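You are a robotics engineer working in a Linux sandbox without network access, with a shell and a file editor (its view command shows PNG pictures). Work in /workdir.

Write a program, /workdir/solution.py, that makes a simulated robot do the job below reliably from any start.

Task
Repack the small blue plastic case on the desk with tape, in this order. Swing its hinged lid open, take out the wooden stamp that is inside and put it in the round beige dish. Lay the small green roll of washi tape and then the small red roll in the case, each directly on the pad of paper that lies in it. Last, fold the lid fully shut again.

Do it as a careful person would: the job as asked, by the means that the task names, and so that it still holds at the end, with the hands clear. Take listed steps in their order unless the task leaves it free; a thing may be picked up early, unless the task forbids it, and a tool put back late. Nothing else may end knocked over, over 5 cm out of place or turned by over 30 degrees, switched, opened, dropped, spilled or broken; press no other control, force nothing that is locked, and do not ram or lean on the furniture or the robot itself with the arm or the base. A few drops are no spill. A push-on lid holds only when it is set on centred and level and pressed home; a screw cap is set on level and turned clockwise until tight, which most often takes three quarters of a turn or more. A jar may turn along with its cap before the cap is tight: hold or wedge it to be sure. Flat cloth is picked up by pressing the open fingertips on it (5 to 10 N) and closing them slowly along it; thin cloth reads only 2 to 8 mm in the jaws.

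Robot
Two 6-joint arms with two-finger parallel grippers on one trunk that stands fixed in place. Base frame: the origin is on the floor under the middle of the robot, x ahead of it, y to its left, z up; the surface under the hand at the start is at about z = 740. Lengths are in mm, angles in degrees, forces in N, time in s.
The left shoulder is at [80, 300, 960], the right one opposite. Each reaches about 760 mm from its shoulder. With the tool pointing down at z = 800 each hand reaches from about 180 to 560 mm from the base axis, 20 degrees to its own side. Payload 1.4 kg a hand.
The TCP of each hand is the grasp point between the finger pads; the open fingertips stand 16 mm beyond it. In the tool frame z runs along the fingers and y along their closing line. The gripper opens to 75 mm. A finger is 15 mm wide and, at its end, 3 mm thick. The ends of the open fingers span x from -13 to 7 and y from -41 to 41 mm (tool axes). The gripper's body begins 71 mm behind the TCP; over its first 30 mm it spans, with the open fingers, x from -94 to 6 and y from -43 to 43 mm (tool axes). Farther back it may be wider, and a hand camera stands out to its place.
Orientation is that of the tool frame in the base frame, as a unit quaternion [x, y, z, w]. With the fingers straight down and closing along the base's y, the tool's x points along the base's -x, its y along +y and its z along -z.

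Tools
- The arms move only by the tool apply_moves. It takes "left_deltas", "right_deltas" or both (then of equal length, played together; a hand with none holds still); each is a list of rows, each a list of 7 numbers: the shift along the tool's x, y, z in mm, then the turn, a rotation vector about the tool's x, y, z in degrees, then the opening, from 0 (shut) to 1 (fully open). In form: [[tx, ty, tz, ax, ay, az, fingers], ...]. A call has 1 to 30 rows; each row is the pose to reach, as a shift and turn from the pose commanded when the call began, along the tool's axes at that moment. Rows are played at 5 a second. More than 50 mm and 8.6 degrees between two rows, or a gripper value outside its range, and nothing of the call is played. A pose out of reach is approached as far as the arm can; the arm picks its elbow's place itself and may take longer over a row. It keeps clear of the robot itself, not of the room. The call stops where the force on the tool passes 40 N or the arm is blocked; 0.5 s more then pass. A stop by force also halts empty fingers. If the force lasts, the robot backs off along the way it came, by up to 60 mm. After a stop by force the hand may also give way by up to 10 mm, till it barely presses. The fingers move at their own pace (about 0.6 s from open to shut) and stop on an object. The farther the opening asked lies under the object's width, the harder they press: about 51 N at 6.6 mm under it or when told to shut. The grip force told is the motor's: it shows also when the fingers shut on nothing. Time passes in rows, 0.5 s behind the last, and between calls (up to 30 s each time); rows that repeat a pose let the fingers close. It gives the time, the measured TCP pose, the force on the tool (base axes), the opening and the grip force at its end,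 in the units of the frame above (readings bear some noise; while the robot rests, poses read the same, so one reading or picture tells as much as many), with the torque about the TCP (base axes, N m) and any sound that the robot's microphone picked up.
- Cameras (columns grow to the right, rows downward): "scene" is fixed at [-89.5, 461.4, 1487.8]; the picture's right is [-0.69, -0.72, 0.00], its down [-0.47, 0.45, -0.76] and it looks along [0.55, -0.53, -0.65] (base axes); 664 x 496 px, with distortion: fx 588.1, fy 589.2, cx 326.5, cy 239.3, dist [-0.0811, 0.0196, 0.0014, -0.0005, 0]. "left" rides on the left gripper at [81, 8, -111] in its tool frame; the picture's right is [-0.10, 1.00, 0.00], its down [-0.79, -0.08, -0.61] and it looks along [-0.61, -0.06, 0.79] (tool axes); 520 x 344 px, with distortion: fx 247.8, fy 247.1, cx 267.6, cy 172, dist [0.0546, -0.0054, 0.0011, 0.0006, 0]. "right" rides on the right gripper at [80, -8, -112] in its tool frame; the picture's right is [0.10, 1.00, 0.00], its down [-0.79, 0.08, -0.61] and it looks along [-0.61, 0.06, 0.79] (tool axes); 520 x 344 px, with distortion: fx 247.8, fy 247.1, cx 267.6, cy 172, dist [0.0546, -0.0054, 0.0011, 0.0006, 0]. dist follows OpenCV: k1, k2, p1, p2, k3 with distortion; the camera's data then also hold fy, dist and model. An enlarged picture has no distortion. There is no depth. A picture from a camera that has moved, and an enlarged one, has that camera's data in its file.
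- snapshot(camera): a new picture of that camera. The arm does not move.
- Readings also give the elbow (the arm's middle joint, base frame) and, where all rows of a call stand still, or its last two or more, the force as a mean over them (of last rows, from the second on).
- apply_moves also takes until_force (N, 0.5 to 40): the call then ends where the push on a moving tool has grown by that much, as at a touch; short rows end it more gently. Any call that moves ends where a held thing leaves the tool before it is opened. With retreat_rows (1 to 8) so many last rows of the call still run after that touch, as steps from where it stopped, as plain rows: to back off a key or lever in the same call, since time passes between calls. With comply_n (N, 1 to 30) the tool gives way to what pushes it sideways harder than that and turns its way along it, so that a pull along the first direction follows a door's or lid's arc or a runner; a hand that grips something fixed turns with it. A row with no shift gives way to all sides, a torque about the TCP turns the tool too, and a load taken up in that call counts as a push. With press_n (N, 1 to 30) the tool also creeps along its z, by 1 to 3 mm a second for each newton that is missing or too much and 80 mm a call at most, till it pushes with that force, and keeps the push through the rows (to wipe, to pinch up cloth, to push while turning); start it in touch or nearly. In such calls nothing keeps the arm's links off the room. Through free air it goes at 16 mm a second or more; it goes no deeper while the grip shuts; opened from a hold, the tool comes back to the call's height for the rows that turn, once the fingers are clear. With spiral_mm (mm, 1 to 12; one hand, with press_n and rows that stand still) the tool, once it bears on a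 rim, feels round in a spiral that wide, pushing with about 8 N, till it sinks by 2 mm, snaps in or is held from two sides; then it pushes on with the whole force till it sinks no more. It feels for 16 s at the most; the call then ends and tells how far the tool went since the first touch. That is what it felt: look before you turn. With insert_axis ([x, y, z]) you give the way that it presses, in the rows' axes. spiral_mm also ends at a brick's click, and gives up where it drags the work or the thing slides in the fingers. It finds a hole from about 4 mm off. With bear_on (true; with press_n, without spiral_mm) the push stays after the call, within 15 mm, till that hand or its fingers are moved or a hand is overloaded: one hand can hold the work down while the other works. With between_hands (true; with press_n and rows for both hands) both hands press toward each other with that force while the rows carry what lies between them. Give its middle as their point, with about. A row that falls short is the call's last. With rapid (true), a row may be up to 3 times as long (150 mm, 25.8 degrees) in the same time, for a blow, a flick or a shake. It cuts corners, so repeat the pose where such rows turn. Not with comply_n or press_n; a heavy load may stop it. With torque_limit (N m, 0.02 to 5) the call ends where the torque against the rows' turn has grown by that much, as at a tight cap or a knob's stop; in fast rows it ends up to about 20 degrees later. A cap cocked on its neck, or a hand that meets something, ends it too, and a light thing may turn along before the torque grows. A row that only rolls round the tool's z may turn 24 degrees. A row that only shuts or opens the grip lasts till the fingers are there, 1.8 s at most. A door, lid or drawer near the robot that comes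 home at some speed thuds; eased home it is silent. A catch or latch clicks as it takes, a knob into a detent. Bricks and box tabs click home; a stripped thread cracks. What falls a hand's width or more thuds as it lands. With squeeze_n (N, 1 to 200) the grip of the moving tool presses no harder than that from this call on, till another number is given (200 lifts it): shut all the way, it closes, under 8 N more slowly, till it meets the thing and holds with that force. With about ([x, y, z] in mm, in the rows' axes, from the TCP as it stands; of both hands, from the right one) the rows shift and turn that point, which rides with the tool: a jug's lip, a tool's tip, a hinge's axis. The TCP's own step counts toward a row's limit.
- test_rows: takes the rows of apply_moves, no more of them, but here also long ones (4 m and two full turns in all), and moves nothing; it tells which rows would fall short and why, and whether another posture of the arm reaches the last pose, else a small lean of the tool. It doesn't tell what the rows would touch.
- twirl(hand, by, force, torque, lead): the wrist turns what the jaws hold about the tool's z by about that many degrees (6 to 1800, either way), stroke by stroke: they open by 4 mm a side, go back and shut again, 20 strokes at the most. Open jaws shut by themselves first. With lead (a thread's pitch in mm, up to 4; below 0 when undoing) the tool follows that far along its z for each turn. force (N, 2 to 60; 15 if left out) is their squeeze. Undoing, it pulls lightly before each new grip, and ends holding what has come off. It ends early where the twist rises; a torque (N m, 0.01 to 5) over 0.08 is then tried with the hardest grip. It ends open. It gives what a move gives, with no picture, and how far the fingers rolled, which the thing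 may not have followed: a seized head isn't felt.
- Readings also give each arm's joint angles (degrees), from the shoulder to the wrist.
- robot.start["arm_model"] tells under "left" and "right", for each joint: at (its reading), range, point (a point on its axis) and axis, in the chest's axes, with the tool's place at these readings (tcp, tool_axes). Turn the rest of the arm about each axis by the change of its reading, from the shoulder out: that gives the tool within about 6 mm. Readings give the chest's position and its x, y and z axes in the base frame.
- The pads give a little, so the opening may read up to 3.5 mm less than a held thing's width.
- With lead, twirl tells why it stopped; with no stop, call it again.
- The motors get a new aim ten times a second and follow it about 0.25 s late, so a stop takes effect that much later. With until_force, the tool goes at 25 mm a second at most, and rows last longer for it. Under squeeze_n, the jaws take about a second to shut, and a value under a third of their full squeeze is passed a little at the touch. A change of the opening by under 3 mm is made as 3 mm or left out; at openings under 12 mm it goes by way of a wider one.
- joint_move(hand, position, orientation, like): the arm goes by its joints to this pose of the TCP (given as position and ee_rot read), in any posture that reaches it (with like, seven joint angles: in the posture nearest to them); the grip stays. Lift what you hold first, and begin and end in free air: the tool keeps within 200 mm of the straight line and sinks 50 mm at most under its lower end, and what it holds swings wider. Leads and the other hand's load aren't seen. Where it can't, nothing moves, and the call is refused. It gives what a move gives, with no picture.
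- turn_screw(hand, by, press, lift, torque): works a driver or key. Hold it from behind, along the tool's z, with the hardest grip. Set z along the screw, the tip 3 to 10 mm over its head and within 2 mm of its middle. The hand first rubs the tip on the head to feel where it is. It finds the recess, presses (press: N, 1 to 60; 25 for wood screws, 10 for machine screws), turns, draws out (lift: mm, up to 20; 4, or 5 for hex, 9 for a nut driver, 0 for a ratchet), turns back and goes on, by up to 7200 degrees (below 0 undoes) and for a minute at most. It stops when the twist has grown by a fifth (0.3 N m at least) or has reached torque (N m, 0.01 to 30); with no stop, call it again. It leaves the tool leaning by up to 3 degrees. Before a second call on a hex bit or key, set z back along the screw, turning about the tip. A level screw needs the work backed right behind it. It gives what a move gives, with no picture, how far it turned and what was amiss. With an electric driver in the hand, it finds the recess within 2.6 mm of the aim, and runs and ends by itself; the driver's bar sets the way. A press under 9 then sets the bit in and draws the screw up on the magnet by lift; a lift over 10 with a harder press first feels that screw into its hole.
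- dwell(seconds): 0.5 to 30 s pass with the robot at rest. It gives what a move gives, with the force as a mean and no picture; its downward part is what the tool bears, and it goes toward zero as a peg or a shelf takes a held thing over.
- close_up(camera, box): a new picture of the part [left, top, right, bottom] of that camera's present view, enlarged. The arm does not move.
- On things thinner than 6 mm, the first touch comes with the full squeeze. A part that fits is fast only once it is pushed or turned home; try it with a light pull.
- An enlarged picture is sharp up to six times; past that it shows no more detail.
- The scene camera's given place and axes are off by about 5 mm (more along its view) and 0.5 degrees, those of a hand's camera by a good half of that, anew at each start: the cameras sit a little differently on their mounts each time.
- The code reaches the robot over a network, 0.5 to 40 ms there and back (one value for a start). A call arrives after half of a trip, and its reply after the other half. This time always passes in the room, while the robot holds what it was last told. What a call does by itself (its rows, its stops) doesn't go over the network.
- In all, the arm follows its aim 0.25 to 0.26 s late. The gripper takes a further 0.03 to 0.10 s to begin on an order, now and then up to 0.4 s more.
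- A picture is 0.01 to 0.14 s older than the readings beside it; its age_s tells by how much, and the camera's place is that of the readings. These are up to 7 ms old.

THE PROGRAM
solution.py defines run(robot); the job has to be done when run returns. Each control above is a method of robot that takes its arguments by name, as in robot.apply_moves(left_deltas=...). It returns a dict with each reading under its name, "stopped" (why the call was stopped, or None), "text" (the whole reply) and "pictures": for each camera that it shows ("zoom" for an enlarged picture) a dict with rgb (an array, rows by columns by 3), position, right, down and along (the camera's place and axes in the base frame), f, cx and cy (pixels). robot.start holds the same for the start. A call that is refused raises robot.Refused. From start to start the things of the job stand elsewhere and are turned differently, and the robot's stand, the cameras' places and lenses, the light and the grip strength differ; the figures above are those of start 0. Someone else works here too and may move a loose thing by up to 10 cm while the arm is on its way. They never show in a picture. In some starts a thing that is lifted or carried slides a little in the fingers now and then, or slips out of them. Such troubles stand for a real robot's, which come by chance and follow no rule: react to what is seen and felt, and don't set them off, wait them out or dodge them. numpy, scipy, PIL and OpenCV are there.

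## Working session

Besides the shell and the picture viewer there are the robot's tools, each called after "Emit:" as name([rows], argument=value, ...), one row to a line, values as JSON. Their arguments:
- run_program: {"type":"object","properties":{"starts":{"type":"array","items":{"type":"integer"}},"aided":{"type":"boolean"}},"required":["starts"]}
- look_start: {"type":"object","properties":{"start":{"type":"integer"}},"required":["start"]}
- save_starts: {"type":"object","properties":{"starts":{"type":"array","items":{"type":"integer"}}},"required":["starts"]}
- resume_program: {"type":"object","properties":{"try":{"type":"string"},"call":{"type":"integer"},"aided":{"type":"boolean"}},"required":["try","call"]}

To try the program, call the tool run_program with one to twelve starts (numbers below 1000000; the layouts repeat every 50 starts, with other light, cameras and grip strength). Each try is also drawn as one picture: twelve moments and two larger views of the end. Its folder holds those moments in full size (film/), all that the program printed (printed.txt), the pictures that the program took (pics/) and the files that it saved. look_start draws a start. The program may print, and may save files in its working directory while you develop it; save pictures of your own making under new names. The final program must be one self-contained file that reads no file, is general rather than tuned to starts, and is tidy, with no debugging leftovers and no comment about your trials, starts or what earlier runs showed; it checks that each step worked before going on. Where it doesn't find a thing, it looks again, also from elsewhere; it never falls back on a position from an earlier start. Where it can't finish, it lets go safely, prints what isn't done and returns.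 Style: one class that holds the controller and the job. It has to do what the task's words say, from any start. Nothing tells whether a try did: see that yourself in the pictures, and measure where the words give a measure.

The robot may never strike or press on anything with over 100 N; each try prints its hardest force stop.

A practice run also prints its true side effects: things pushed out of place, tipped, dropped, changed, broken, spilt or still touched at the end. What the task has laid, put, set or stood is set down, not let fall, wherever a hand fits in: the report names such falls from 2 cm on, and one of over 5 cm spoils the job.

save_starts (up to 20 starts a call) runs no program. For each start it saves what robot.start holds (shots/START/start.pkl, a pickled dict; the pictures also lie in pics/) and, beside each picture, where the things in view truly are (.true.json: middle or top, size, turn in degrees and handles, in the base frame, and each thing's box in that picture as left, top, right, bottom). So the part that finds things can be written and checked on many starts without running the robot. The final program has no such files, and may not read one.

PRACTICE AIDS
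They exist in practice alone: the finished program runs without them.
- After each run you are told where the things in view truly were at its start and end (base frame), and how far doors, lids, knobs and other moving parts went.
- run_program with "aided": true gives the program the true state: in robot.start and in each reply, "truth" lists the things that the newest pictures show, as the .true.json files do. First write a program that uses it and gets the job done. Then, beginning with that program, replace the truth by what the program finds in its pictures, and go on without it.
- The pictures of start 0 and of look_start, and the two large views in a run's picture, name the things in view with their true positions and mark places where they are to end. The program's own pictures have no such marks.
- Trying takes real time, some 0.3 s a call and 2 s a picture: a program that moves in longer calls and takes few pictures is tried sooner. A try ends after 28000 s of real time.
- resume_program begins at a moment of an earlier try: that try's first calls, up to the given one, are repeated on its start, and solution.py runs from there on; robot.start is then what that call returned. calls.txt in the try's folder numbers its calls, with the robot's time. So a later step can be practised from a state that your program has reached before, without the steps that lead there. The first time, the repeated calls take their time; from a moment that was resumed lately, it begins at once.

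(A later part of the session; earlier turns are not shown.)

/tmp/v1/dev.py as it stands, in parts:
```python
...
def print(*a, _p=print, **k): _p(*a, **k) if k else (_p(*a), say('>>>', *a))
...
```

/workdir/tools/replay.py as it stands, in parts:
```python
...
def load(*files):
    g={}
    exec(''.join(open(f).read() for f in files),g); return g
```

```bash
cd /workdir && sed -n 330,530p src/job.py
```

```text
            self.adopt(name, [*self.on_case([30, 0, PAD]), 0])
        elif name not in self.known:
            self.spy(name)
        for _ in range(2 * len(VANTAGES) + 3):
            if name in self.known:
                believed = self.belief(name)
                if self.in_case(name):
                    self.look_in(hand)
                else:
                    self.watch(hand, believed)
                if not self.see(hand, name):
                    self.known.remove(name)
                elif apart(self.belief(name), believed) < 40:
                    return
            elif vantages:
                x, y, pitch = vantages.pop(0)
                self.watch(hand, self.anchor[:2] + [x, y * SIDE[hand]], 170, pitch)
                if not self.see(hand, name) and not self.spy(name) and name == "stamp":
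                    self.look_in(hand)
                    self.see(hand, name)
        raise RuntimeError(f"the {NAMES[name]} is not to be seen")

    def is_still_there(self, hand, name):
        """Whether a new picture shows a thing where it was believed to be."""
        believed = self.belief(name)
        return self.see(hand, name) and apart(self.belief(name), believed) <= 15

    def grasp(self, hand, name):
        """The aim at which the open jaws stand round a thing."""
        pose = self.belief(name)
        if name == "stamp":
            yaws = [yaw for yaw in pose[3] + np.arange(-720, 721, 180) if -115 < yaw < 115]
            return self.approach(hand, pose[:3] + [0, 0, 24], PITCHES, 56, yaws, [4])
        width, headings = (60, np.arange(-30, 51, 10)) if self.in_case(name) else (70, np.arange(-90, 101, 10))
        return self.approach(hand, pose[:3] + [0, 0, 18], PITCHES, width, headings, [5])

    def pick(self, hand, name):
        """Grip a thing, looking at it again on the way down, and note how it lies in the hand."""
        has_outline = name == "stamp" or not self.in_case(name)
        if has_outline:
            self.sight(hand, name)
        self.travel(hand, self.above(self.grasp(hand, name), 25, 45 if self.in_case(name) else 15))
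        for back, up in ((12, 18), (0, 12)):
            if has_outline and not self.is_still_there(hand, name):
                raise RuntimeError(f"the {NAMES[name]} is no longer where it was")
            aim = self.grasp(hand, name)
            self.go(**{hand: self.above(aim, back, up)}, step=12, rest=2)
        self.settle(hand)
        self.go(**{hand: aim}, step=5)
        self.grip(hand, 0, squeeze_n=GRIP)
        self.handled.add(name)
        (at, axes), girth = self.where(hand, TCP), self.now[hand + "_width"]
        if abs(girth - GIRTH[name]) > 6:
            self.grip(hand, aim.width)
            raise RuntimeError(f"the jaws missed the {NAMES[name]}")
        self.held = Held(hand, girth, (self.belief(name)[:3] - at) @ axes * [1, 0, 1],
                         (self.solids(name, self.state)[0] - at) @ axes, aim, 0.55 * SHAPES[name][:, 2].max())

    def place_on_pad(self, name):
        """Where a roll is to lie: in its own berth, or farther from the other roll if that lies too near."""
        spot, other = self.on_case(BERTHS[name]), ROLLS[1 - ROLLS.index(name)]
        if self.in_case(other):
            away = (spot - self.belief(other)[:3]) * [1, 1, 0]
            spot += away * max(0.0, 57 / np.linalg.norm(away) - 1)
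        return spot

    def berth(self, hand, name):
        """The aim at which the held thing rests in its place."""
        if name == "stamp":
            spot, width, headings = self.belief("dish")[:3] + [0, 0, 5], 48, np.arange(-60, 61, 10)
        else:
            spot, width, headings = self.place_on_pad(name), 56, self.belief("case")[3] + np.arange(-10, 31, 10)
        pitch = np.degrees(np.arccos(-self.held.source.axes[2, 2]))
        aim = self.approach(hand, spot + [0, 0, 19], [pitch], width, headings, [5])
        return aim._replace(at=spot - aim.axes @ self.held.foot)

    def put(self, hand, aim):
        """Set the held thing down at an aim and draw the hand away.

        A touch too high up calls for a new look. If it recurs, the thing has slid in the jaws and is resting.
        """
        if not self.holds(hand):
            raise RuntimeError("the jaws have lost what they held")
        self.go(**{hand: self.above(aim, 0, 20)._replace(width=None)}, step=12)
        self.settle(hand, tries=2)
        for height, push in ((12, 0), (6, 0), (0, 1.0)):
            lower = self.above(aim, 0, height)._replace(width=None, force=np.array([0, 0, -push]))
            self.go(**{hand: lower}, step=4, rest=2)
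            if self.where(hand, TCP)[0][2] - lower.at[2] > 6:
                break
        if self.where(hand, TCP)[0][2] - aim.at[2] > self.held.slack:
            self.held = self.held._replace(slack=self.held.slack + 5)
            raise RuntimeError("something is in the way of setting down")
        self.held = None
        self.grip(hand, aim.width)
        self.go(**{hand: self.above(aim, 5, 25)}, step=8, rest=0)
        self.go(**{hand: self.above(aim, 20, 65)}, step=20)

    def is_stowed(self, hand, name):
        """Look whether the stamp's wood shows in the dish, or a roll lies in its place on the pad."""
        if name == "stamp":
            self.sight(hand, "dish")
            hue, dish = self.colours(self.picture)[0]["hue"], self.belief("dish")[:3]
            inner, whole = (self.patch(hand, dish + corners) for corners in (prism(36, 36, 36, (35,)), SHAPES["dish"]))
            return (np.abs(hue[inner] - np.median(hue[whole & ~inner]) - 17) < 9).mean() > 0.12
        self.look_in(hand)
        return self.see_in_case(hand, name) and apart(self.belief(name), self.place_on_pad(name)) < 12

    def stow(self, hand, name):
        """Take the stamp to the dish or a roll to the pad."""
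        if not self.holds(hand):
            self.held = None
            if name in self.handled and self.is_stowed(hand, name):
                self.park(hand)
                return
            self.pick(hand, name)
        if name == "stamp":
            self.sight(hand, "dish")
        self.travel(hand, self.above(self.berth(hand, name), 15, 55))
        if not self.is_still_there(hand, "dish" if name == "stamp" else "case"):
            if name == "stamp":
                self.sight(hand, "dish")
            else:
                self.look_in(hand)
            self.travel(hand, self.above(self.berth(hand, name), 15, 55))
        self.put(hand, self.berth(hand, name))
        if not self.is_stowed(hand, name):
            raise RuntimeError(f"the {NAMES[name]} does not lie in its place")
        self.park(hand)

    # ---------------------------------------------------------------------------------------------------------- the job

    def survey(self):
        """Find the case; each hand's looks at it from two sides also tell how far that arm is off its readings."""
        headings = [25, 50]
        while not self.spy("case"):
            if not headings:
                raise RuntimeError("the case is not to be seen")
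            heading = headings.pop(0)
            self.go(**{hand: Aim(self.where(hand, TCP)[0], facing(-heading * side, 15), OPEN, TCP)
                       for hand, side in SIDE.items()}, rest=2)
        self.anchor = self.belief("case")
        for name in ("dish", *ROLLS):
            self.spy(name)
        for hand, side in SIDE.items():
            yaw = self.belief("case")[3]
            for at, axes in (([-105, 55 * side, 120], facing(yaw - 15 * side, 25)),
                             ([-70, 125 * side, 110], turn(z=yaw) @ turn(x=-45 * side) @ facing(0, 5))):
                self.go(**{hand: Aim(self.on_case(at), axes, OPEN)}, rest=2)
                self.see(hand, "case")
        self.anchor = self.belief("case")

    def back_off(self):
        """Raise the hands that are low, with their jaws as they are."""
        for hand in HANDS:
            at, axes = self.where(hand, TCP)
            self.move(**{hand: Aim([*at[:2], max(at[2], CLEAR)], axes, None, TCP)}, step=12, rest=2)

    def withdraw(self):
        """Put what is still in a hand back where it was taken, and take the hands out of the way."""
        for hand in HANDS:
            if self.holds(hand):
                self.travel(hand, self.above(self.held.source, 15, 55))
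                self.put(hand, self.held.source)
            if self.anchor is not None:
                self.park(hand)

    def attempt(self, words, step):
        """Try a step again after each setback, going on from what is then seen and felt."""
        for _ in range(TRIES):
            try:
                step()
                return True
            except (RuntimeError, ValueError, cv2.error) as setback:
                print(f"Trying to {words}: {setback}")
                with suppress(RuntimeError):
                    self.back_off()
        return False

    def run(self):
        steps = [("find the case", self.survey),
                 ("open the lid", self.open_lid),
                 ("put the stamp in the dish", lambda: self.stow("left", "stamp")),
                 ("lay the green roll in the case", lambda: self.stow("right", "green")),
                 ("lay the red roll in the case", lambda: self.stow("right", "red")),
                 ("shut the lid", self.shut_lid)]
        while steps and self.attempt(*steps[0]):
            del steps[0]
        undone = [words for words, _ in steps]
        if not self.attempt("clear the hands", self.withdraw):
            undone.append("clear the hands")
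        print("Not done: " + "; ".join(undone) if undone else "The case is repacked and shut.")
```

```bash
cd /workdir && sed -n 236,505p src/core.py
```

```text
            for part in np.arange(1, count + 1) / count:
                poses.append({hand: (before[hand] + (angles - before[hand]) * part, width)
                              for hand, (angles, width) in row.items()})
            before = {hand: row[hand][0] for hand in hands}
        for first in range(0, len(poses), 30):
            batch = poses[first:first + 30]
            deltas = {hand + "_deltas": [self.delta(hand, *pose[hand]) for pose in batch] for hand in hands}
            try:
                self.take_reading(self.robot.apply_moves(**deltas, **options))
            except self.robot.Refused as refusal:
                self.goal.update(dict.fromkeys(hands))
                raise RuntimeError(refusal) from refusal
            self.sent.update({hand: batch[-1][hand][0] for hand in hands})
            if self.now["stopped"] or "out of reach" in self.now["text"]:
                for hand in HANDS if self.now["stopped"] else hands:
                    self.resync(hand)
                self.adrift.update(hands)
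                return False
        return True

    def delta(self, hand, angles, width):
        """The robot's row for a joint command and an opening."""
        (origin, axes, _), (tcp, spin, _) = self.chain(hand, self.sent[hand]), self.chain(hand, angles)
        return np.r_[axes.T @ (tcp - origin), axes.T @ turn_between(axes, spin), width / OPEN].tolist()

    def move(self, step=35.0, rest=1, **paths):
        """Lead the named hands together through their aims, then rest for some rows. False if it was cut short."""
        paths = {hand: path if isinstance(path, list) else [path] for hand, path in paths.items()}
        angles = {hand: self.true_joints(hand, self.state) if self.goal[hand] is None else self.goal[hand]
                  for hand in paths}
        rows = []
        for aims in zip(*paths.values()):
            legs, count = {}, 1
            for hand, aim in zip(paths, aims):
                tcp, axes, _ = self.chain(hand, angles[hand])
                begin, twist = tcp + axes @ aim.point, turn_between(axes, aim.axes)
                load = np.r_[aim.force, np.cross(aim.axes @ aim.point / 1000, aim.force)]
                legs[hand] = aim, begin, axes, twist, self.load[hand], load
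                effort = 6 * np.linalg.norm(load[:3] - self.load[hand][:3])
                count = max(count, int(np.ceil((np.linalg.norm(aim.at - begin) + effort) / step)),
                            int(np.ceil(np.linalg.norm(twist) / 6)))
            for part in np.arange(1, count + 1) / count:
                row = {}
                for hand, (aim, begin, axes, twist, old, new) in legs.items():
                    spin = turn(*twist * part) @ axes
                    reached = self.solve(hand, begin + (aim.at - begin) * part - spin @ aim.point, spin, angles[hand])
                    self.way[hand] = np.clip(self.way[hand] + (reached - angles[hand]) / 0.3, -1, 1)
                    self.trim[hand] *= np.exp(-np.abs(reached - angles[hand]) / 3)
                    angles[hand], self.load[hand] = reached, old + (new - old) * part
                    if aim.width is not None:
                        self.width[hand] = aim.width
                    row[hand] = self.command(hand, reached), self.width[hand]
                rows.append(row)
        self.goal.update(angles)
        arrived = self.play(rows + rows[-1:] * rest)
        if arrived and rest > 1:
            self.catch_up(*paths)
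        return arrived

    def go(self, **how):
        """A move that has to arrive."""
        if not self.move(**how):
            raise RuntimeError(self.now["stopped"] or "a pose was out of reach")

    def settle(self, *hands, within=2.5, tries=3):
        """In free air, work off what joint friction and sag leave of the way to the last aim."""
        for _ in range(tries):
            row = {}
            for hand in hands:
                if self.goal[hand] is None:
                    continue
                tcp, axes, _ = self.chain(hand, self.goal[hand])
                short = np.linalg.norm(tcp + axes @ TIP - self.where(hand)[0])
                if short > 14:
                    raise RuntimeError("something holds the arm back")
                if short < within:
                    continue
                miss = self.goal[hand] - self.true_joints(hand, self.state)
                way = np.where(np.abs(miss) > 0.08, np.sign(miss), self.way[hand])
                self.trim[hand] += np.where(way * self.way[hand] > 0.5, 0.7, 0.1) * miss
                self.way[hand] = way
                row[hand] = self.command(hand, self.goal[hand]), self.width[hand]
            if not row:
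                break
            self.play([row, row])

    def grip(self, hand, width, **options):
        """Open or shut the jaws where they stand."""
        self.width[hand] = width
        self.play([{hand: (self.sent[hand], width)}] * 3, **options)

    # ----------------------------------------------------------------------------------------------------- the estimate

    def belief(self, name):
        return self.state[self.slots[name]].copy()

    def assume(self, name, pose, spread):
        """Set what is believed of a thing, unrelated to all that was seen before."""
        slot = self.slots[name]
        self.state[slot] = pose
        self.cover[slot, :] = self.cover[:, slot] = 0
        self.cover[slot, slot] = np.square(spread) + 1e-4
        self.known.add(name)

    def adopt(self, name, pose):
        """Believe a thing to be at about this pose."""
        if name == "case":
            self.assume(name, pose, [25, 25, 0.3, 10, 1.5 if pose[4] > 45 else 0, 4 if pose[5] > 45 else 0])
        else:
            self.assume(name, pose, [25, 25, 1, 20] if name == "stamp" else [25, 25, 0.3, 0])

    def adopt_lid(self, angle):
        self.adopt("case", [*self.belief("case")[:5], angle])

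    def doubt(self, name, spread):
        """Make the first values of a part of the estimate less certain."""
        slot = self.slots[name][:len(spread)]
        self.cover[slot, slot] += np.square(spread)

    def case_stands(self):
        return self.belief("case")[4] > 45

    def lid_is_up(self):
        return self.belief("case")[5] > 45

    def lid_is_caught(self):
        return self.belief("case")[5] < AJAR / 2

    def on_case(self, points, pose=None, lid=False):
        """Base coordinates of points of the case's body or lid."""
        pose = self.belief("case") if pose is None else pose
        points = np.array(points, float)
        if lid:
            points = (points - HINGE) @ turn(y=pose[5]).T + HINGE
        return ((points - HEEL) @ turn(y=pose[4]).T + HEEL) @ turn(z=pose[3]).T + pose[:3]

    def solids(self, name, state):
        """The convex parts of a thing, in base coordinates."""
        pose = state[self.slots[name]]
        if name == "case":
            return [self.on_case(LID, pose, True), self.on_case(BODY, pose), self.on_case(TAB, pose, True),
                    self.on_case(LABEL, pose)]
        return [SHAPES[name] @ turn(z=pose[3]).T + pose[:3]]

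    def ground(self, name, spot):
        """Height of what a thing rests on at this place."""
        if "case" in self.known and name != "dish":
            case = self.belief("case")
            if (np.abs((spot[:2] - case[:2]) @ turn(z=case[3])[:2, :2]) < [70, 80]).all():
                return DESK + PAD
        return DESK

    def in_case(self, name):
        return name in self.known and self.ground(name, self.belief(name)) > DESK

    def rests(self, name):
        """The ways in which a thing may rest, as poses at the base's origin."""
        if name != "case":
            levels = (DESK, DESK + PAD) if name == "stamp" else (DESK,)
            return [np.array([0, 0, level, 0.0]) for level in levels]
        yaw, _, lid = self.belief("case")[3:]
        return [np.array([0, 0, DESK, yaw, tilt, lid]) for tilt in self.tilts]

    @staticmethod
    def regress(residual, value, prior, information, scale, sigma, rounds):
        """Robust Gauss-Newton fit against a Gaussian prior; also gives the information gained."""
        miss = residual(value)
        slopes = np.array([(residual(value + 0.01 * unit) - miss) / 0.01 for unit in np.eye(len(value))]).T
        begin = value
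        for _ in range(rounds):
            weights = 1 / (1 + ((miss + slopes @ (value - begin)) / scale) ** 2) / sigma ** 2
            gained = slopes.T @ (slopes * weights[:, None])
            pull = information @ (prior - begin) - slopes.T @ (weights * miss)
            value = begin + np.linalg.solve(information + gained, pull)
        return value, gained

    # ------------------------------------------------------------------------------------------------------ the cameras

    @staticmethod
    def told_place(picture):
        """A camera's position and axes as the robot tells them."""
        axes = Rotation.from_matrix(np.array([picture["right"], picture["down"], picture["along"]]).T).as_matrix()
        return np.array(picture["position"], float), axes

    def camera(self, name, picture, state):
        """Lens, position and axes of a camera, with the errors that the state holds."""
        errors = state[self.slots[name]]
        if name == "scene":
            origin, axes = self.told_place(picture)
            return picture, origin + errors[:3], turn(*errors[3:]) @ axes
        tcp, spin, _ = self.chain(name, self.true_joints(name, state))
        origin, axes = self.mount[name]
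        return picture, tcp + spin @ (origin + errors[6:9]), spin @ turn(*errors[9:]) @ axes

    @staticmethod
    def project(camera, points):
        lens, origin, axes = camera
        local = (points - origin) @ axes
        x, y = local[:, :2].T / np.maximum(local[:, 2], 5)
        k1, k2, p1, p2 = lens.get("dist", np.zeros(5))[:4]
        r = np.minimum(x * x + y * y, 3)
        gain = 1 + k1 * r + k2 * r * r
        return np.c_[lens["f"] * (x * gain + 2 * p1 * x * y + p2 * (r + 2 * x * x)) + lens["cx"],
                     lens.get("fy", lens["f"]) * (y * gain + p1 * (r + 2 * y * y) + 2 * p2 * x * y) + lens["cy"]]

    def region(self, camera, corners):
        """The pixels that a convex solid covers."""
        inside = np.zeros(camera[0]["rgb"].shape[:2], np.uint8)
        if (corners.mean(0) - camera[1]) @ camera[2][:, 2] > 10:
            outline = self.project(camera, corners).clip(-2000, 2000).astype(np.int32)
            cv2.fillConvexPoly(inside, cv2.convexHull(outline), 1)
        return inside > 0

    def find_mount(self, hand):
        """Place the hand's camera in the tool frame by the outline of the open fingertips."""
        picture = self.robot.start["pictures"][hand]
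        tcp, spin, _ = self.chain(hand, self.joints[hand])
        origin, axes = self.told_place(picture)
        origin, axes = spin.T @ (origin - tcp), spin.T @ axes
        dark = -gaussian_filter(picture["rgb"].max(2) / 255, 0.7)
        points, along, sense = [], [], []
        for side in (1, -1):
            rim = np.array([[6.3, 5.2, 0], [5.9, 2.7, 16], [5.9, 0, 16], [-5.3, 0, 16], [-22.3, 0, -4]])
            rim[:, 1] = side * (rim[:, 1] + self.now[hand + "_width"] / 2)
            for i, count in enumerate((8, 2, 5, 10)):
                for part in np.linspace(0.15, 0.85, count) if count > 2 else (0.35, 0.65):
                    points.append(rim[i] + (rim[i + 1] - rim[i]) * part)
                    along.append(rim[i + 1] - rim[i])
                    sense.append(-side)
        points, along, shift = np.array(points), np.array(along), np.zeros(3)

        def shown(offset, spots=points):
            return self.project((picture, origin + offset, axes), spots)

        def residual(offset):
            return ((shown(offset) - found) * normals).sum(1)[good]

        for reach in (16, 12, 8, 4, 2):
            tangent = shown(shift, points + 0.01 * along) - shown(shift)
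            normals = tangent[:, ::-1] * [1, -1] * (np.array(sense) / np.linalg.norm(tangent, axis=1))[:, None]
            found, good = self.find_edges(dark, shown(shift), normals, reach, 0.08)
            shift, _ = self.regress(residual, shift, np.zeros(3), np.eye(3) * (reach / 16) ** 2, reach / 4, 1.0, 6)
        self.mount[hand], self.told_mount[hand] = (origin + shift, axes), origin

    def snap(self, name):
        """A new picture. An arm's errors are the less certain the farther it has moved since its last one."""
        picture = self.robot.snapshot(camera=name)["pictures"][name]
        if name != "scene":
            origin, axes = self.told_place(picture)
            spin = axes @ self.mount[name][1].T
            self.joints[name] = self.solve(name, origin - spin @ self.told_mount[name], spin, self.joints[name])
            travel = np.abs(self.joints[name] - self.seen_at.get(name, self.joints[name]))
            self.doubt(name, 0.08 + 0.008 * travel + 0.002 * travel.max())
            self.seen_at[name] = self.joints[name].copy()
        return picture

    @staticmethod
    def colours(picture):
        """Maps in which each thing's edges stand out and masks of its colour, taking the desk for white."""
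        image = gaussian_filter(picture["rgb"].astype(np.float32), (0.7, 0.7, 0))
        top, low = image.max(2), image.min(2)
        pale = (top > 0.7 * np.percentile(top, 90)) & (top - low < 0.25 * top) & (top < 252)
        image /= np.median(image[pale] if pale.sum() > 200 else image.reshape(-1, 3), 0) + 1e-3
        r, g, b = np.moveaxis(image, 2, 0)
        hue, rich, value = np.moveaxis(cv2.cvtColor(image, cv2.COLOR_RGB2HSV), 2, 0)
        masks = {name: (np.abs((hue - middle + 180) % 360 - 180) < span) & (rich > least) & (rich <= most)
                 & (value > 0.22) for name, (middle, span, least, most) in HUES.items()}
        masks["bare"] = (rich < 0.14) & (value > 0.62)
        maps = {"case": b - r, "red": r - g, "green": g - (r + b) / 2, "dish": r - b, "stamp": r - b,
                "light": (r + g + b) / 3, "hue": hue, "hand": ((rich < 0.3) & (value < 0.52)).astype(np.float32),
```

```bash
cd /workdir && cat runs/052_start34/printed.txt; ls runs/052_start34 runs/052_start34/film; ls runs/052_start34/pics | wc -l; cat src/dev.py; cat tools/mk.sh tools/sh.sh tools/seg.sh
```

```text
Trying to lay the red roll in the case: the red roll is no longer where it was
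Trying to lay the red roll in the case: the red roll is no longer where it was
Trying to lay the red roll in the case: something holds the arm back
Trying to lay the red roll in the case: the case is not to be seen
Trying to lay the red roll in the case: there is no room to reach in
Trying to lay the red roll in the case: there is no room to reach in
Trying to lay the red roll in the case: there is no room to reach in
Trying to lay the red roll in the case: there is no room to reach in
Trying to clear the hands: a pose was out of reach
Trying to clear the hands: a pose was out of reach
Trying to clear the hands: a pose was out of reach
Trying to clear the hands: a pose was out of reach
Trying to clear the hands: a pose was out of reach
Trying to clear the hands: a pose was out of reach
Trying to clear the hands: a pose was out of reach
Trying to clear the hands: a pose was out of reach
Not done: lay the red roll in the case; shut the lid; clear the hands
runs/052_start34:
calls.txt
film
film.png
pics
printed.txt
solution.py

runs/052_start34/film:
00_0s.png
01_1s.png
02_24s.png
03_43s.png
04_69s.png
05_102s.png
06_135s.png
07_173s.png
08_221s.png
09_261s.png
10_308s.png
11_367s.png
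134

import copy as _cp, pickle as _pk, os as _os, traceback as _tb
np.set_printoptions(precision=1, suppress=True, linewidth=220)
class Spy:
    def __init__(s, robot): s.r = robot; s.start = robot.start; s.Refused = getattr(robot, 'Refused', Exception); s.log = [('start', {}, robot.start)]; s.n = 0; s.truth = robot.start.get('truth', [])
    def __getattr__(s, name):
        f = getattr(s.r, name)
        def g(**kw):
            s.n += 1; rep = f(**kw); s.log.append((name, kw, rep))
            return rep
        return g
PEEK = False
def FITS(s): return ' '.join(s.merits)
def say(*a): print(*a, file=open('out.txt', 'a'))
TRUE = dict(case='project case', dish='sorting dish', green='washi tape', red='washi tape', stamp='rubber stamp')
class Dev(Repacker):
    def __init__(s, robot): s.pairs = []; s.events = []; s.depth = 0; super().__init__(Spy(robot))
    def true(s, name):
        for _, _, rep in s.robot.log[::-1]:
            L = [t for t in rep.get('truth', []) if t['name'].endswith(name)]
            if L: return L
        return []
    def truth(s, name):
        b = s.belief(name)
        if name == 'case':
            t = s.true('case lid')
            if not t: return ''
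            t = t[0]; return f"dpiv {s.on_case(HINGE) - t['pivot']} dtab {s.on_case([-76, 0, 58], lid=True) - t['handles'][0]} lid {t['now']}"
        T = sorted(s.true(TRUE[name]), key=lambda t: np.linalg.norm(b[:2] - t['centre'][:2]))
        return f"d {b[:3] - [*T[0]['centre'][:2], T[0]['foot_top_z'][0]]} yaw {T[0]['yaw']} tilt {T[0]['tilt']}" if T else ''
    def play(s, rows, **o):
        ok = super().play(rows, **o); r = s.now
        extra = [l for l in r['text'].split('\n') if not l.split(':')[0].startswith(('left', 'right', 'chest', 't', 'stops so')) or l.startswith('the ')]
        for h in rows[0]:
            g = '' if s.goal[h] is None else s.where(h, np.zeros(3))[0] - s.chain(h, s.goal[h])[0]
            defl = np.linalg.norm(s.chain(h, s.sent[h])[0] - s.chain(h, s.joints[h])[0])
            say(f"  #{s.robot.n} {r['t']} {h[0]} tcp", s.where(h, TCP)[0], 'err', g, f'defl {defl:.0f} F', r[h + '_force'], 'w', r[h + '_width'], r[h + '_grip_force'], *([] if ok else ['STOP']), *['!!' + e for e in extra])
        return ok
    def snap(s, name): s.picture = super().snap(name); return s.picture
    def track(s, *a): r = super().track(*a); s.merits.append(f'{r[0]:.0f}/{r[1]:.0f}'); return r
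    def search(s, *a): s.found = super().search(*a); return s.found
    def see(s, cam, name):
        s.merits = []; ok = super().see(cam, name); p = s.picture; sc = 1.5
        im = cv2.resize(p['rgb'][:, :, ::-1], None, fx=sc, fy=sc, interpolation=cv2.INTER_CUBIC); c = s.camera(cam, p, s.state)
        for so in s.solids(name, s.state):
            for a in s.silhouette(c, so, [])[1]: cv2.circle(im, tuple(((a + .5) * sc).astype(int)), 1, (255, 0, 255), -1)
        for q in s.match(cam, p, s.colours(p)[0], name, s.state, 2):
            for a in q[2]: cv2.circle(im, tuple(((a + .5) * sc).astype(int)), 1, (0, 255, 255), -1)
        cv2.imwrite(f'v{s.robot.n:03d}_{cam}_{name}.jpg', im)
        say(f'#{s.robot.n} see {cam[0]} {name}', 'ok' if ok else 'FAIL', f'{s.found[1]:.2f}>{s.agreement(name, s.view(cam, p), s.state):.2f} [{FITS(s)}]', s.belief(name), s.truth(name))
        return ok
    def spy(s, name):
        ok = super().spy(name); say(f'#{s.robot.n} spy {name}', 'ok' if ok else 'FAIL', f'{s.found[1]:.2f}', s.belief(name), s.truth(name)); return ok
    def see_in_case(s, cam, name):
        ok = super().see_in_case(cam, name); say(f'#{s.robot.n} in_case {name}', 'ok' if ok else 'FAIL', s.belief(name), 'off berth', s.belief(name)[:2] - s.place_on_pad(name)[:2], s.truth(name)); return ok
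    def peek(s, tag):
        s.robot.snapshot(camera='scene'); s.robot.snapshot(camera='left') if not s.true_now('case lid') else None
        t = s.true('case lid')[0]; p = np.array(t['pivot']); v = np.array(t['handles'][0]) - p
        say(f"  PEEK {tag} piv {p} tilt+lid {np.degrees(np.arctan2(v[2], -v[0])):.0f} lid {t['now']}")
    def true_now(s, name): return [t for t in s.robot.log[-1][2].get('truth', []) if t['name'].endswith(name)]
    def carry_case(s, stages):
        if not PEEK: return super().carry_case(stages)
        for st in stages: super().carry_case([st]); s.peek(np.array(st[0]))
    def save(s): _pk.dump(s.robot.log, open('log.pkl', 'wb')); _pk.dump(s.events, open('events.pkl', 'wb'))
def print(*a, _p=print, **k): _p(*a, **k) if k else (_p(*a), say('>>>', *a))
def _traced(name):
    def f(s, *a, **k):
        say('==', name, *[x for x in a if isinstance(x, (str, int, float))]); return getattr(Repacker, name)(s, *a, **k)
    return f
for _n in 'stand_case pry lay_case raise_lid lower_lid press_lid pick put stow withdraw sight shut_lid back_off'.split():
    if hasattr(Repacker, _n): setattr(Dev, _n, _traced(_n))
def _logged(name):
    inner = getattr(Dev, name)
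    def f(s, *a, **k):
        if not s.depth: s.events.append((name, a, k, s.robot.n, _cp.deepcopy((s.joints, s.sent, s.width))))
        s.depth += 1
        try: return inner(s, *a, **k)
        finally: s.depth -= 1
    return f
for _n in 'see spy adopt doubt see_in_case'.split(): setattr(Dev, _n, _logged(_n))
def run(robot):
    d = Dev(robot)
    try: d.run()
    except Exception: say(_tb.format_exc()[-700:])
    finally: d.save()
#!/bin/bash
cd /workdir; cat src/core.py src/job.py src/dev.py > solution.py; python -c "import solution"
#!/bin/bash
# short view of a run's out.txt
for r in "$@"; do for d in /workdir/runs/$r*; do echo "### $(basename $d)"; grep -v "^  #" $d/out.txt | sed -E 's/ \[[-0-9inf\/ ]*\/[-0-9inf\/ ]*\]//; s/ +/ /g; s/\[ /[/g; s/\. / /g; s/\.\]/]/g' | cut -c1-170; grep "!!\|STOP" $d/out.txt | sed -E 's/ +/ /g'| cut -c1-250; done; done
#!/bin/bash
# seg.sh RUN FROM_PATTERN N [width]
sed -n "/$2/,\$p" /workdir/runs/$1/out.txt | sed -E 's/ \[[-0-9inf\/ ]*\/[-0-9inf\/ ]*\]//; s/ +/ /g; s/\[ /[/g; s/\. / /g; s/\.\]/]/g; s/ \]/]/g' | cut -c1-${4:-150} | head -$3
```

View /workdir/runs/052_start34/film.png

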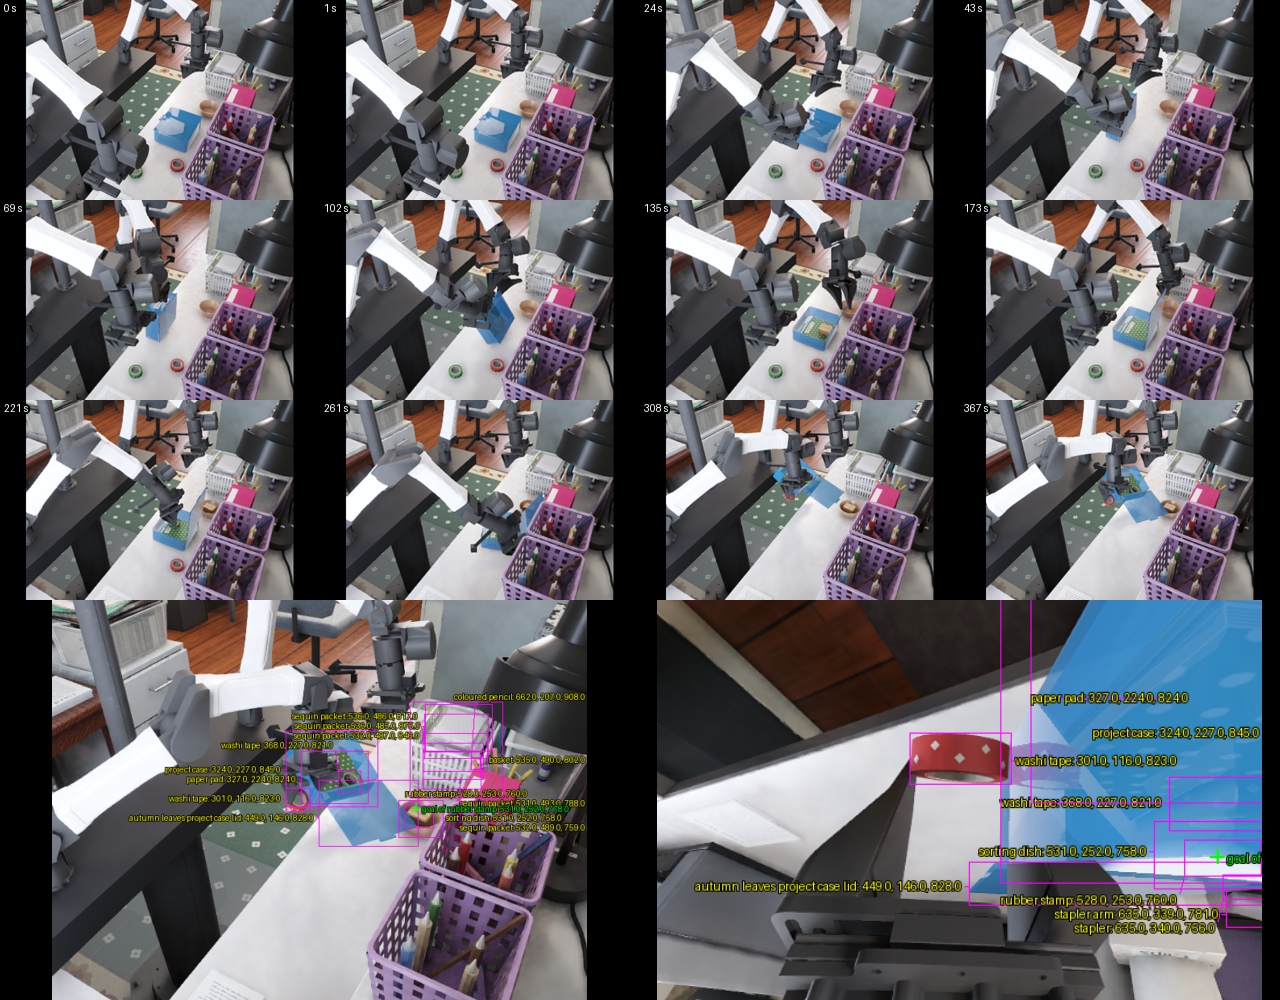

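```bash
cd /workdir && tail -70 runs/052_start34/calls.txt | cut -c1-200; ls runs/052_start34/pics | tail -50 | tr '\n' ' '; cat tools/sheet.py
```

```text
141 268.6 s apply_moves
142 273.6 s apply_moves
143 273.6 s snapshot
144 278.9 s apply_moves
145 278.9 s snapshot
146 281.2 s apply_moves
147 281.2 s snapshot
148 283.0 s apply_moves
149 284.3 s apply_moves
150 290.2 s apply_moves
151 295.4 s apply_moves
152 295.4 s snapshot
153 300.5 s apply_moves
154 300.5 s snapshot
155 301.4 s snapshot
156 301.5 s snapshot
157 301.5 s snapshot
158 306.9 s apply_moves
159 306.9 s snapshot
160 308.0 s snapshot
161 308.1 s snapshot
162 308.1 s snapshot
163 315.8 s apply_moves
164 316.5 s apply_moves
165 316.5 s snapshot
166 317.5 s snapshot
167 317.6 s snapshot
168 317.7 s snapshot
169 319.5 s apply_moves
170 320.8 s apply_moves
171 321.9 s apply_moves
172 322.8 s apply_moves
173 324.0 s apply_moves
174 324.9 s apply_moves
175 326.1 s apply_moves
176 327.0 s apply_moves
177 328.1 s apply_moves
178 329.0 s apply_moves
179 330.6 s apply_moves
180 331.5 s apply_moves
181 332.7 s apply_moves
182 333.8 s apply_moves
183 335.3 s apply_moves
184 336.3 s apply_moves
185 337.4 s apply_moves
186 338.5 s apply_moves
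187 340.0 s apply_moves
188 341.0 s apply_moves
189 342.1 s apply_moves
190 343.2 s apply_moves
191 344.8 s apply_moves
192 345.8 s apply_moves
193 346.9 s apply_moves
194 348.1 s apply_moves
195 349.6 s apply_moves
196 350.8 s apply_moves
197 351.9 s apply_moves
198 353.0 s apply_moves
199 354.5 s apply_moves
200 355.5 s apply_moves
201 356.6 s apply_moves
202 357.7 s apply_moves
203 359.2 s apply_moves
204 360.2 s apply_moves
205 361.3 s apply_moves
206 362.4 s apply_moves
207 364.0 s apply_moves
208 364.9 s apply_moves
209 366.1 s apply_moves
210 367.2 s apply_moves
135_right.json 135_right.png 146_right.json 146_right.png 150_right.json 150_right.png 152_right.json 152_right.png 156_right.json 156_right.png 159_right.json 159_right.png 163_right.json 163_right.png 166_right.json 166_right.png 168_right.json 168_right.png 173_right.json 173_right.png 176_right.json 176_right.png 178_right.json 178_right.png 184_right.json 184_right.png 186_right.json 186_right.png 187_scene.json 187_scene.png 188_left.json 188_left.png 189_right.json 189_right.png 191_right.json 191_right.png 192_scene.json 192_scene.png 193_left.json 193_left.png 194_right.json 194_right.png 197_right.json 197_right.png 198_scene.json 198_scene.png 199_left.json 199_left.png 200_right.json 200_right.png import cv2,numpy as np,sys
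# sheet.py out cols W files...
out,cols,W=sys.argv[1],int(sys.argv[2]),int(sys.argv[3])
ims=[]
for f in sys.argv[4:]:
    im=cv2.imread(f); H=int(W*0.75)
    s=min(W/im.shape[1],H/im.shape[0]); im=cv2.resize(im,None,fx=s,fy=s,interpolation=cv2.INTER_AREA if s<1 else cv2.INTER_CUBIC)
    c=np.zeros((H,W,3),np.uint8); c[:im.shape[0],:im.shape[1]]=im[:H,:W]
    cv2.putText(c,f.split('/')[-1][:-4],(5,20),0,0.6,(0,0,255),2); ims.append(c)
while len(ims)%cols: ims.append(np.zeros_like(ims[0]))
cv2.imwrite(out,np.vstack([np.hstack(ims[i:i+cols]) for i in range(0,len(ims),cols)]))
```

```bash
cd /workdir && P=runs/052_start34/pics; python tools/sheet.py /workdir/view/s.jpg 3 480 $P/159_right.png $P/163_right.png $P/166_right.png $P/168_right.png $P/173_right.png $P/176_right.png $P/178_right.png $P/184_right.png $P/186_right.png; sed -n 112,142p runs/052_start34/calls.txt | tr '\n' ';'; for n in 159 163 166 168 173 176 178 184 186; do python -c "
import json;d=json.load(open('$P/${n}_right.json'));print($n,d['position'],d['along'])"; done
```

```text
112 214.3 s apply_moves;113 216.1 s apply_moves;114 217.8 s apply_moves;115 219.6 s apply_moves;116 221.1 s apply_moves;117 222.4 s apply_moves;118 224.7 s apply_moves;119 224.7 s snapshot;120 230.0 s apply_moves;121 234.1 s apply_moves;122 234.1 s snapshot;123 236.8 s apply_moves;124 236.8 s snapshot;125 238.1 s apply_moves;126 240.1 s apply_moves;127 242.4 s apply_moves;128 242.4 s snapshot;129 247.7 s apply_moves;130 247.7 s snapshot;131 248.9 s apply_moves;132 250.8 s apply_moves;133 255.8 s apply_moves;134 255.8 s snapshot;135 261.0 s apply_moves;136 261.0 s snapshot;137 263.2 s apply_moves;138 263.2 s snapshot;139 265.4 s apply_moves;140 266.5 s apply_moves;141 268.6 s apply_moves;142 273.6 s apply_moves;159 [458.6, -73.2, 823.7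] [0.8203, 0.5652, 0.088]
163 [410.5, -179.7, 911.9] [0.5547, 0.637, -0.5352]
166 [447.2, -83.6, 811.1] [0.8355, 0.5493, 0.0109]
168 [455.7, -80.5, 810.6] [0.826, 0.5635, 0.0112]
173 [370.8, -132.7, 912.2] [0.7142, 0.4734, -0.5156]
176 [418.7, -38.3, 801.9] [0.9736, 0.2272, -0.021]
178 [452.4, -85.0, 798.3] [0.8385, 0.5447, -0.0144]
184 [313.4, 64.4, 841.7] [0.9921, -0.1126, -0.055]
186 [297.1, -5.4, 973.9] [0.7024, 0.3585, -0.6149]
```

View /workdir/view/s.jpg

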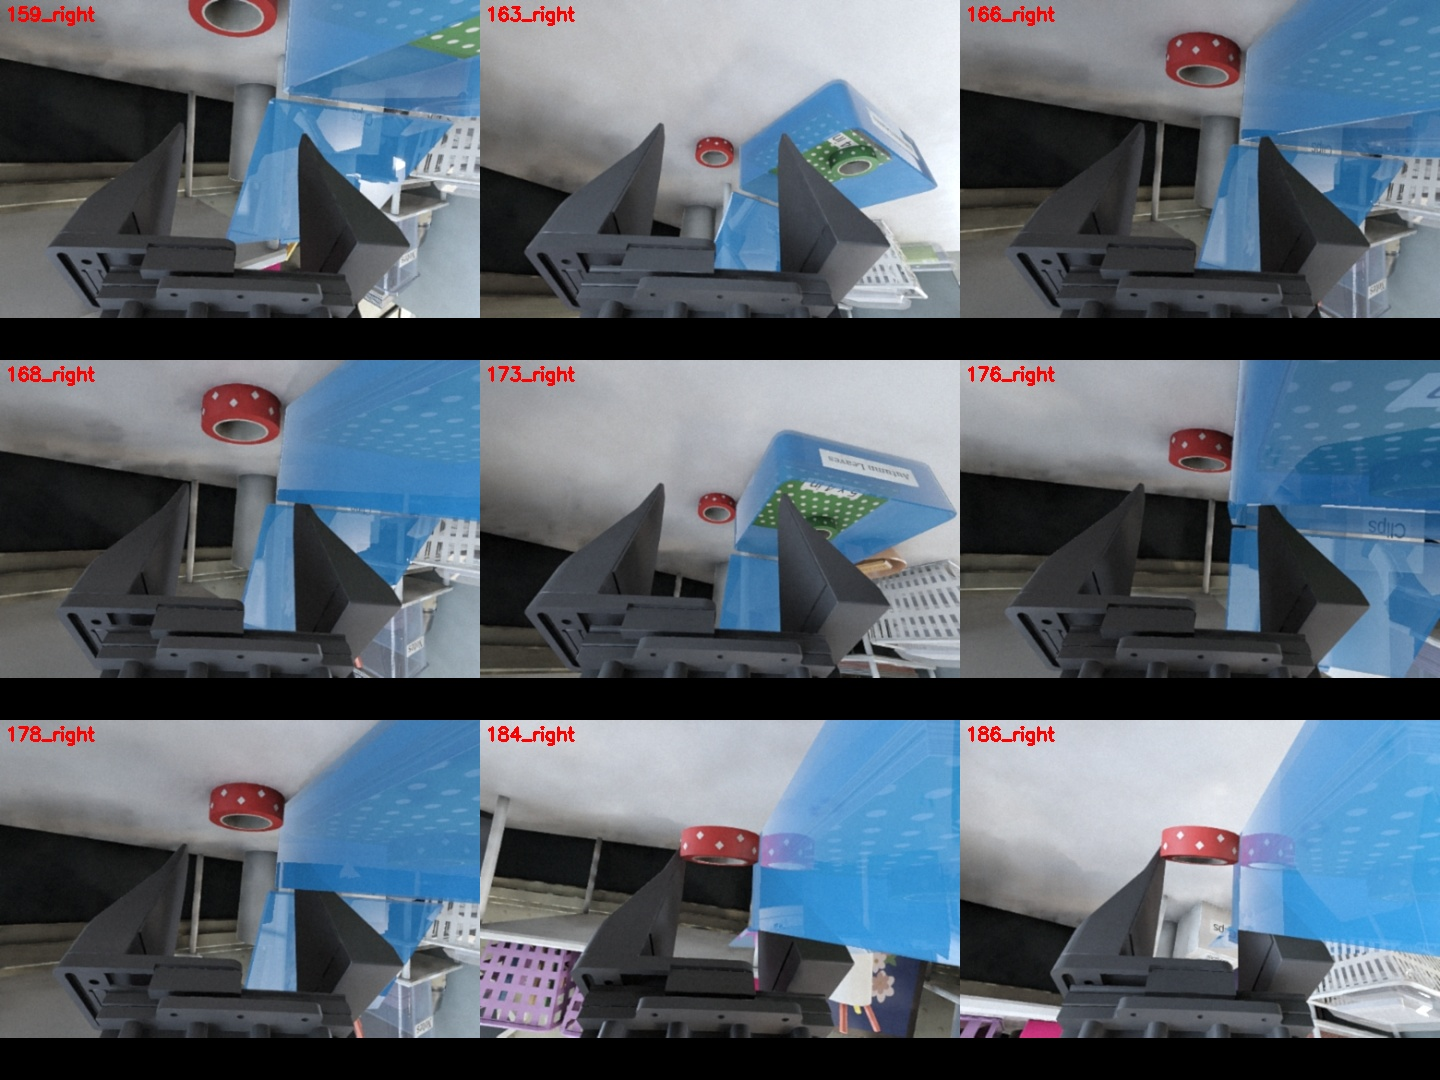

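```bash
cd /workdir && cat runs/052_start38/printed.txt | cut -c1-250; ls runs/052_start38/pics | grep png | tr '\n' ' '; cat tools/moves.py | head -40; cat tools/offplan.py
```

```text
Trying to put the stamp in the dish: stopped in row 15 (left hand): the held thing left the tool; the commanded pose is now the measured one
Trying to put the stamp in the dish: the stamp does not lie in its place
Trying to put the stamp in the dish: the stamp is not to be seen
Trying to put the stamp in the dish: the stamp is not to be seen
Trying to put the stamp in the dish: the stamp is not to be seen
Trying to put the stamp in the dish: the stamp is no longer where it was
Trying to put the stamp in the dish: the stamp is no longer where it was
Trying to put the stamp in the dish: the stamp is no longer where it was
Not done: put the stamp in the dish; lay the green roll in the case; lay the red roll in the case; shut the lid
000_left.png 000_right.png 000_scene.png 001_scene.png 002_left.png 003_right.png 004_scene.png 005_left.png 006_right.png 007_scene.png 008_left.png 009_right.png 010_scene.png 011_left.png 012_right.png 014_left.png 017_left.png 019_right.png 022_right.png 024_left.png 025_right.png 035_left.png 036_right.png 042_right.png 044_right.png 059_right.png 063_left.png 064_right.png 074_left.png 075_right.png 079_right.png 091_right.png 095_left.png 096_left.png 098_left.png 100_left.png 111_left.png 113_left.png 114_left.png 117_left.png 118_scene.png 119_left.png 120_right.png 122_left.png 124_left.png 125_scene.png 126_left.png 127_right.png 129_left.png 131_left.png 132_scene.png 133_left.png 134_right.png 136_left.png 138_left.png 139_scene.png 140_left.png 141_right.png 143_left.png 145_left.png 146_scene.png 147_left.png 148_right.png 150_left.png 152_left.png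 154_left.png 157_left.png 159_left.png 164_left.png 167_left.png 178_left.png 182_left.png 184_left.png 186_left.png 189_left.png 190_scene.png 191_left.png 192_right.png 194_left.png 196_left.png 197_scene.png 198_left.png 199_right.png 201_left.png 203_left.png 205_left.png 206_scene.png 207_left.png 208_right.png 210_left.png 212_left.png 213_scene.png 214_left.png 215_right.png 217_left.png 219_left.png 221_left.png 222_scene.png 223_left.png 224_right.png 226_left.png 228_left.png 229_scene.png 230_left.png 231_right.png 235_left.png 237_left.png 239_left.png 241_left.png 242_scene.png 243_left.png 244_right.png 246_left.png 248_left.png 250_left.png 251_scene.png 252_left.png 253_right.png 255_left.png 257_left.png 258_scene.png 259_left.png 260_right.png 262_left.png 264_left.png 266_left.png 267_scene.png 268_left.png 269_right.png 271_left.png 273_left.png 275_left.png 276_scene.png 277_left.png 278_right.png 280_left.png 284_left.png 285_scene.png 286_left.png 287_right.png 289_left.png 291_left.png 293_left.png 294_scene.png 295_left.png 296_right.png 298_left.png 300_left.png 301_scene.png 302_left.png 303_right.png 305_left.png 307_left.png 309_left.png 310_scene.png 311_left.png 312_right.png 314_left.png 316_left.png 318_left.png 320_left.png 321_scene.png 322_left.png 323_right.png 325_left.png 327_left.png 328_scene.png 329_left.png 330_right.png 332_left.png 336_left.png 337_scene.png 338_left.png 339_right.png 341_left.png 343_left.png 344_scene.png 345_left.png 346_right.png 348_left.png 350_left.png 351_scene.png 352_left.png 353_right.png 355_left.png 357_left.png 359_left.png 360_scene.png 361_left.png 362_right.png 364_left.png 366_left.png 370_left.png 372_left.png 374_left.png 378_left.png 380_left.png 383_left.png import pickle,glob,numpy as np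,sys
seen=set()
for f in sorted(glob.glob('/workdir/runs/0[3-9]*/log.pkl')):
    st=f.split('/')[-2]
    try: L=pickle.load(open(f,'rb'))
    except Exception: continue
    T=[t for n,k,r in L[:22] for t in r.get('truth',[]) if t['name'].endswith('case lid')]
    if not T: continue
    c=np.array(T[0]['pivot'][:2])-[72,0]
    for name in ('washi tape','sorting dish'):
        P=[]
        for i,(n,k,r) in enumerate(L):
            for t in r.get('truth',[]):
                if t['name']==name and t['foot_top_z'][0]<742:
                    p=np.array(t['centre'][:2])-c
                    if all(np.linalg.norm(p-q)>25 for q,_ in P): P.append((p,i))
        if len(P)>(2 if name=='washi tape' else 1):
            key=st[4:]
            if key not in seen: print(st,name,[(p.round().astype(int).tolist(),i) for p,i in P])
            seen.add(key)
import sys,pickle; sys.path.insert(0,'/workdir/tools')
from replay import load
import numpy as np
np.set_printoptions(precision=0,suppress=True,linewidth=200)
g=load('/workdir/src/core.py','/workdir/src/job.py')
class R:
    class Refused(Exception): pass
    def __init__(s,i): s.start=pickle.load(open(f'/workdir/shots/{i}/start.pkl','rb'))
def make(i,c):
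    d=g['Repacker'](R(i)); d.assume('case',[c[0]-10,c[1],740,0,0,92],[1]*6); d.anchor=np.array([*c,740,0,0,0.]); return d
def desc(d,h,f):
    try: a=f()
    except RuntimeError as e: return 'NONE'
    z=a.axes[:,2]; return f"h{np.degrees(np.arctan2(z[1],z[0])):4.0f} p{np.degrees(np.arccos(-z[2])):2.0f} r{d.room(a,d.posture(h,a)[0][5]):3.0f} m{d.posture(h,a)[1]:3.0f}"
if __name__=='__main__':
  for i,c,dish,rolls in pickle.load(open('/workdir/tools/layouts.pkl','rb')):
    d=make(i,c)
    out=[]
    d.assume('dish',[c[0]+dish[0][0],c[1]+dish[0][1],740,0],[1]*4)
    d.assume('stamp',[c[0]-10+41,c[1],756,0],[1]*4)
    out.append(desc(d,'left',lambda:d.grasp('left','stamp')))
    a=d.grasp('left','stamp'); d.held=g['Held'](0,0,a.axes.T@(d.belief('stamp')[:3]-a.at),0,a,9)
    out.append(desc(d,'left',lambda:d.berth('left','stamp')))
    for r,n in zip(rolls,('green','red')):
        d.assume(n,[c[0]+r[0],c[1]+r[1],740,0],[1]*4)
        out.append(desc(d,'right',lambda:d.grasp('right',n)))
        d.held=g['Held'](0,0,g['facing'](0,42).T@[5,0,-18.],0,a,9)
        out.append(desc(d,'right',lambda:d.berth('right',n)))
    print(i,c,' | '.join(out))
```

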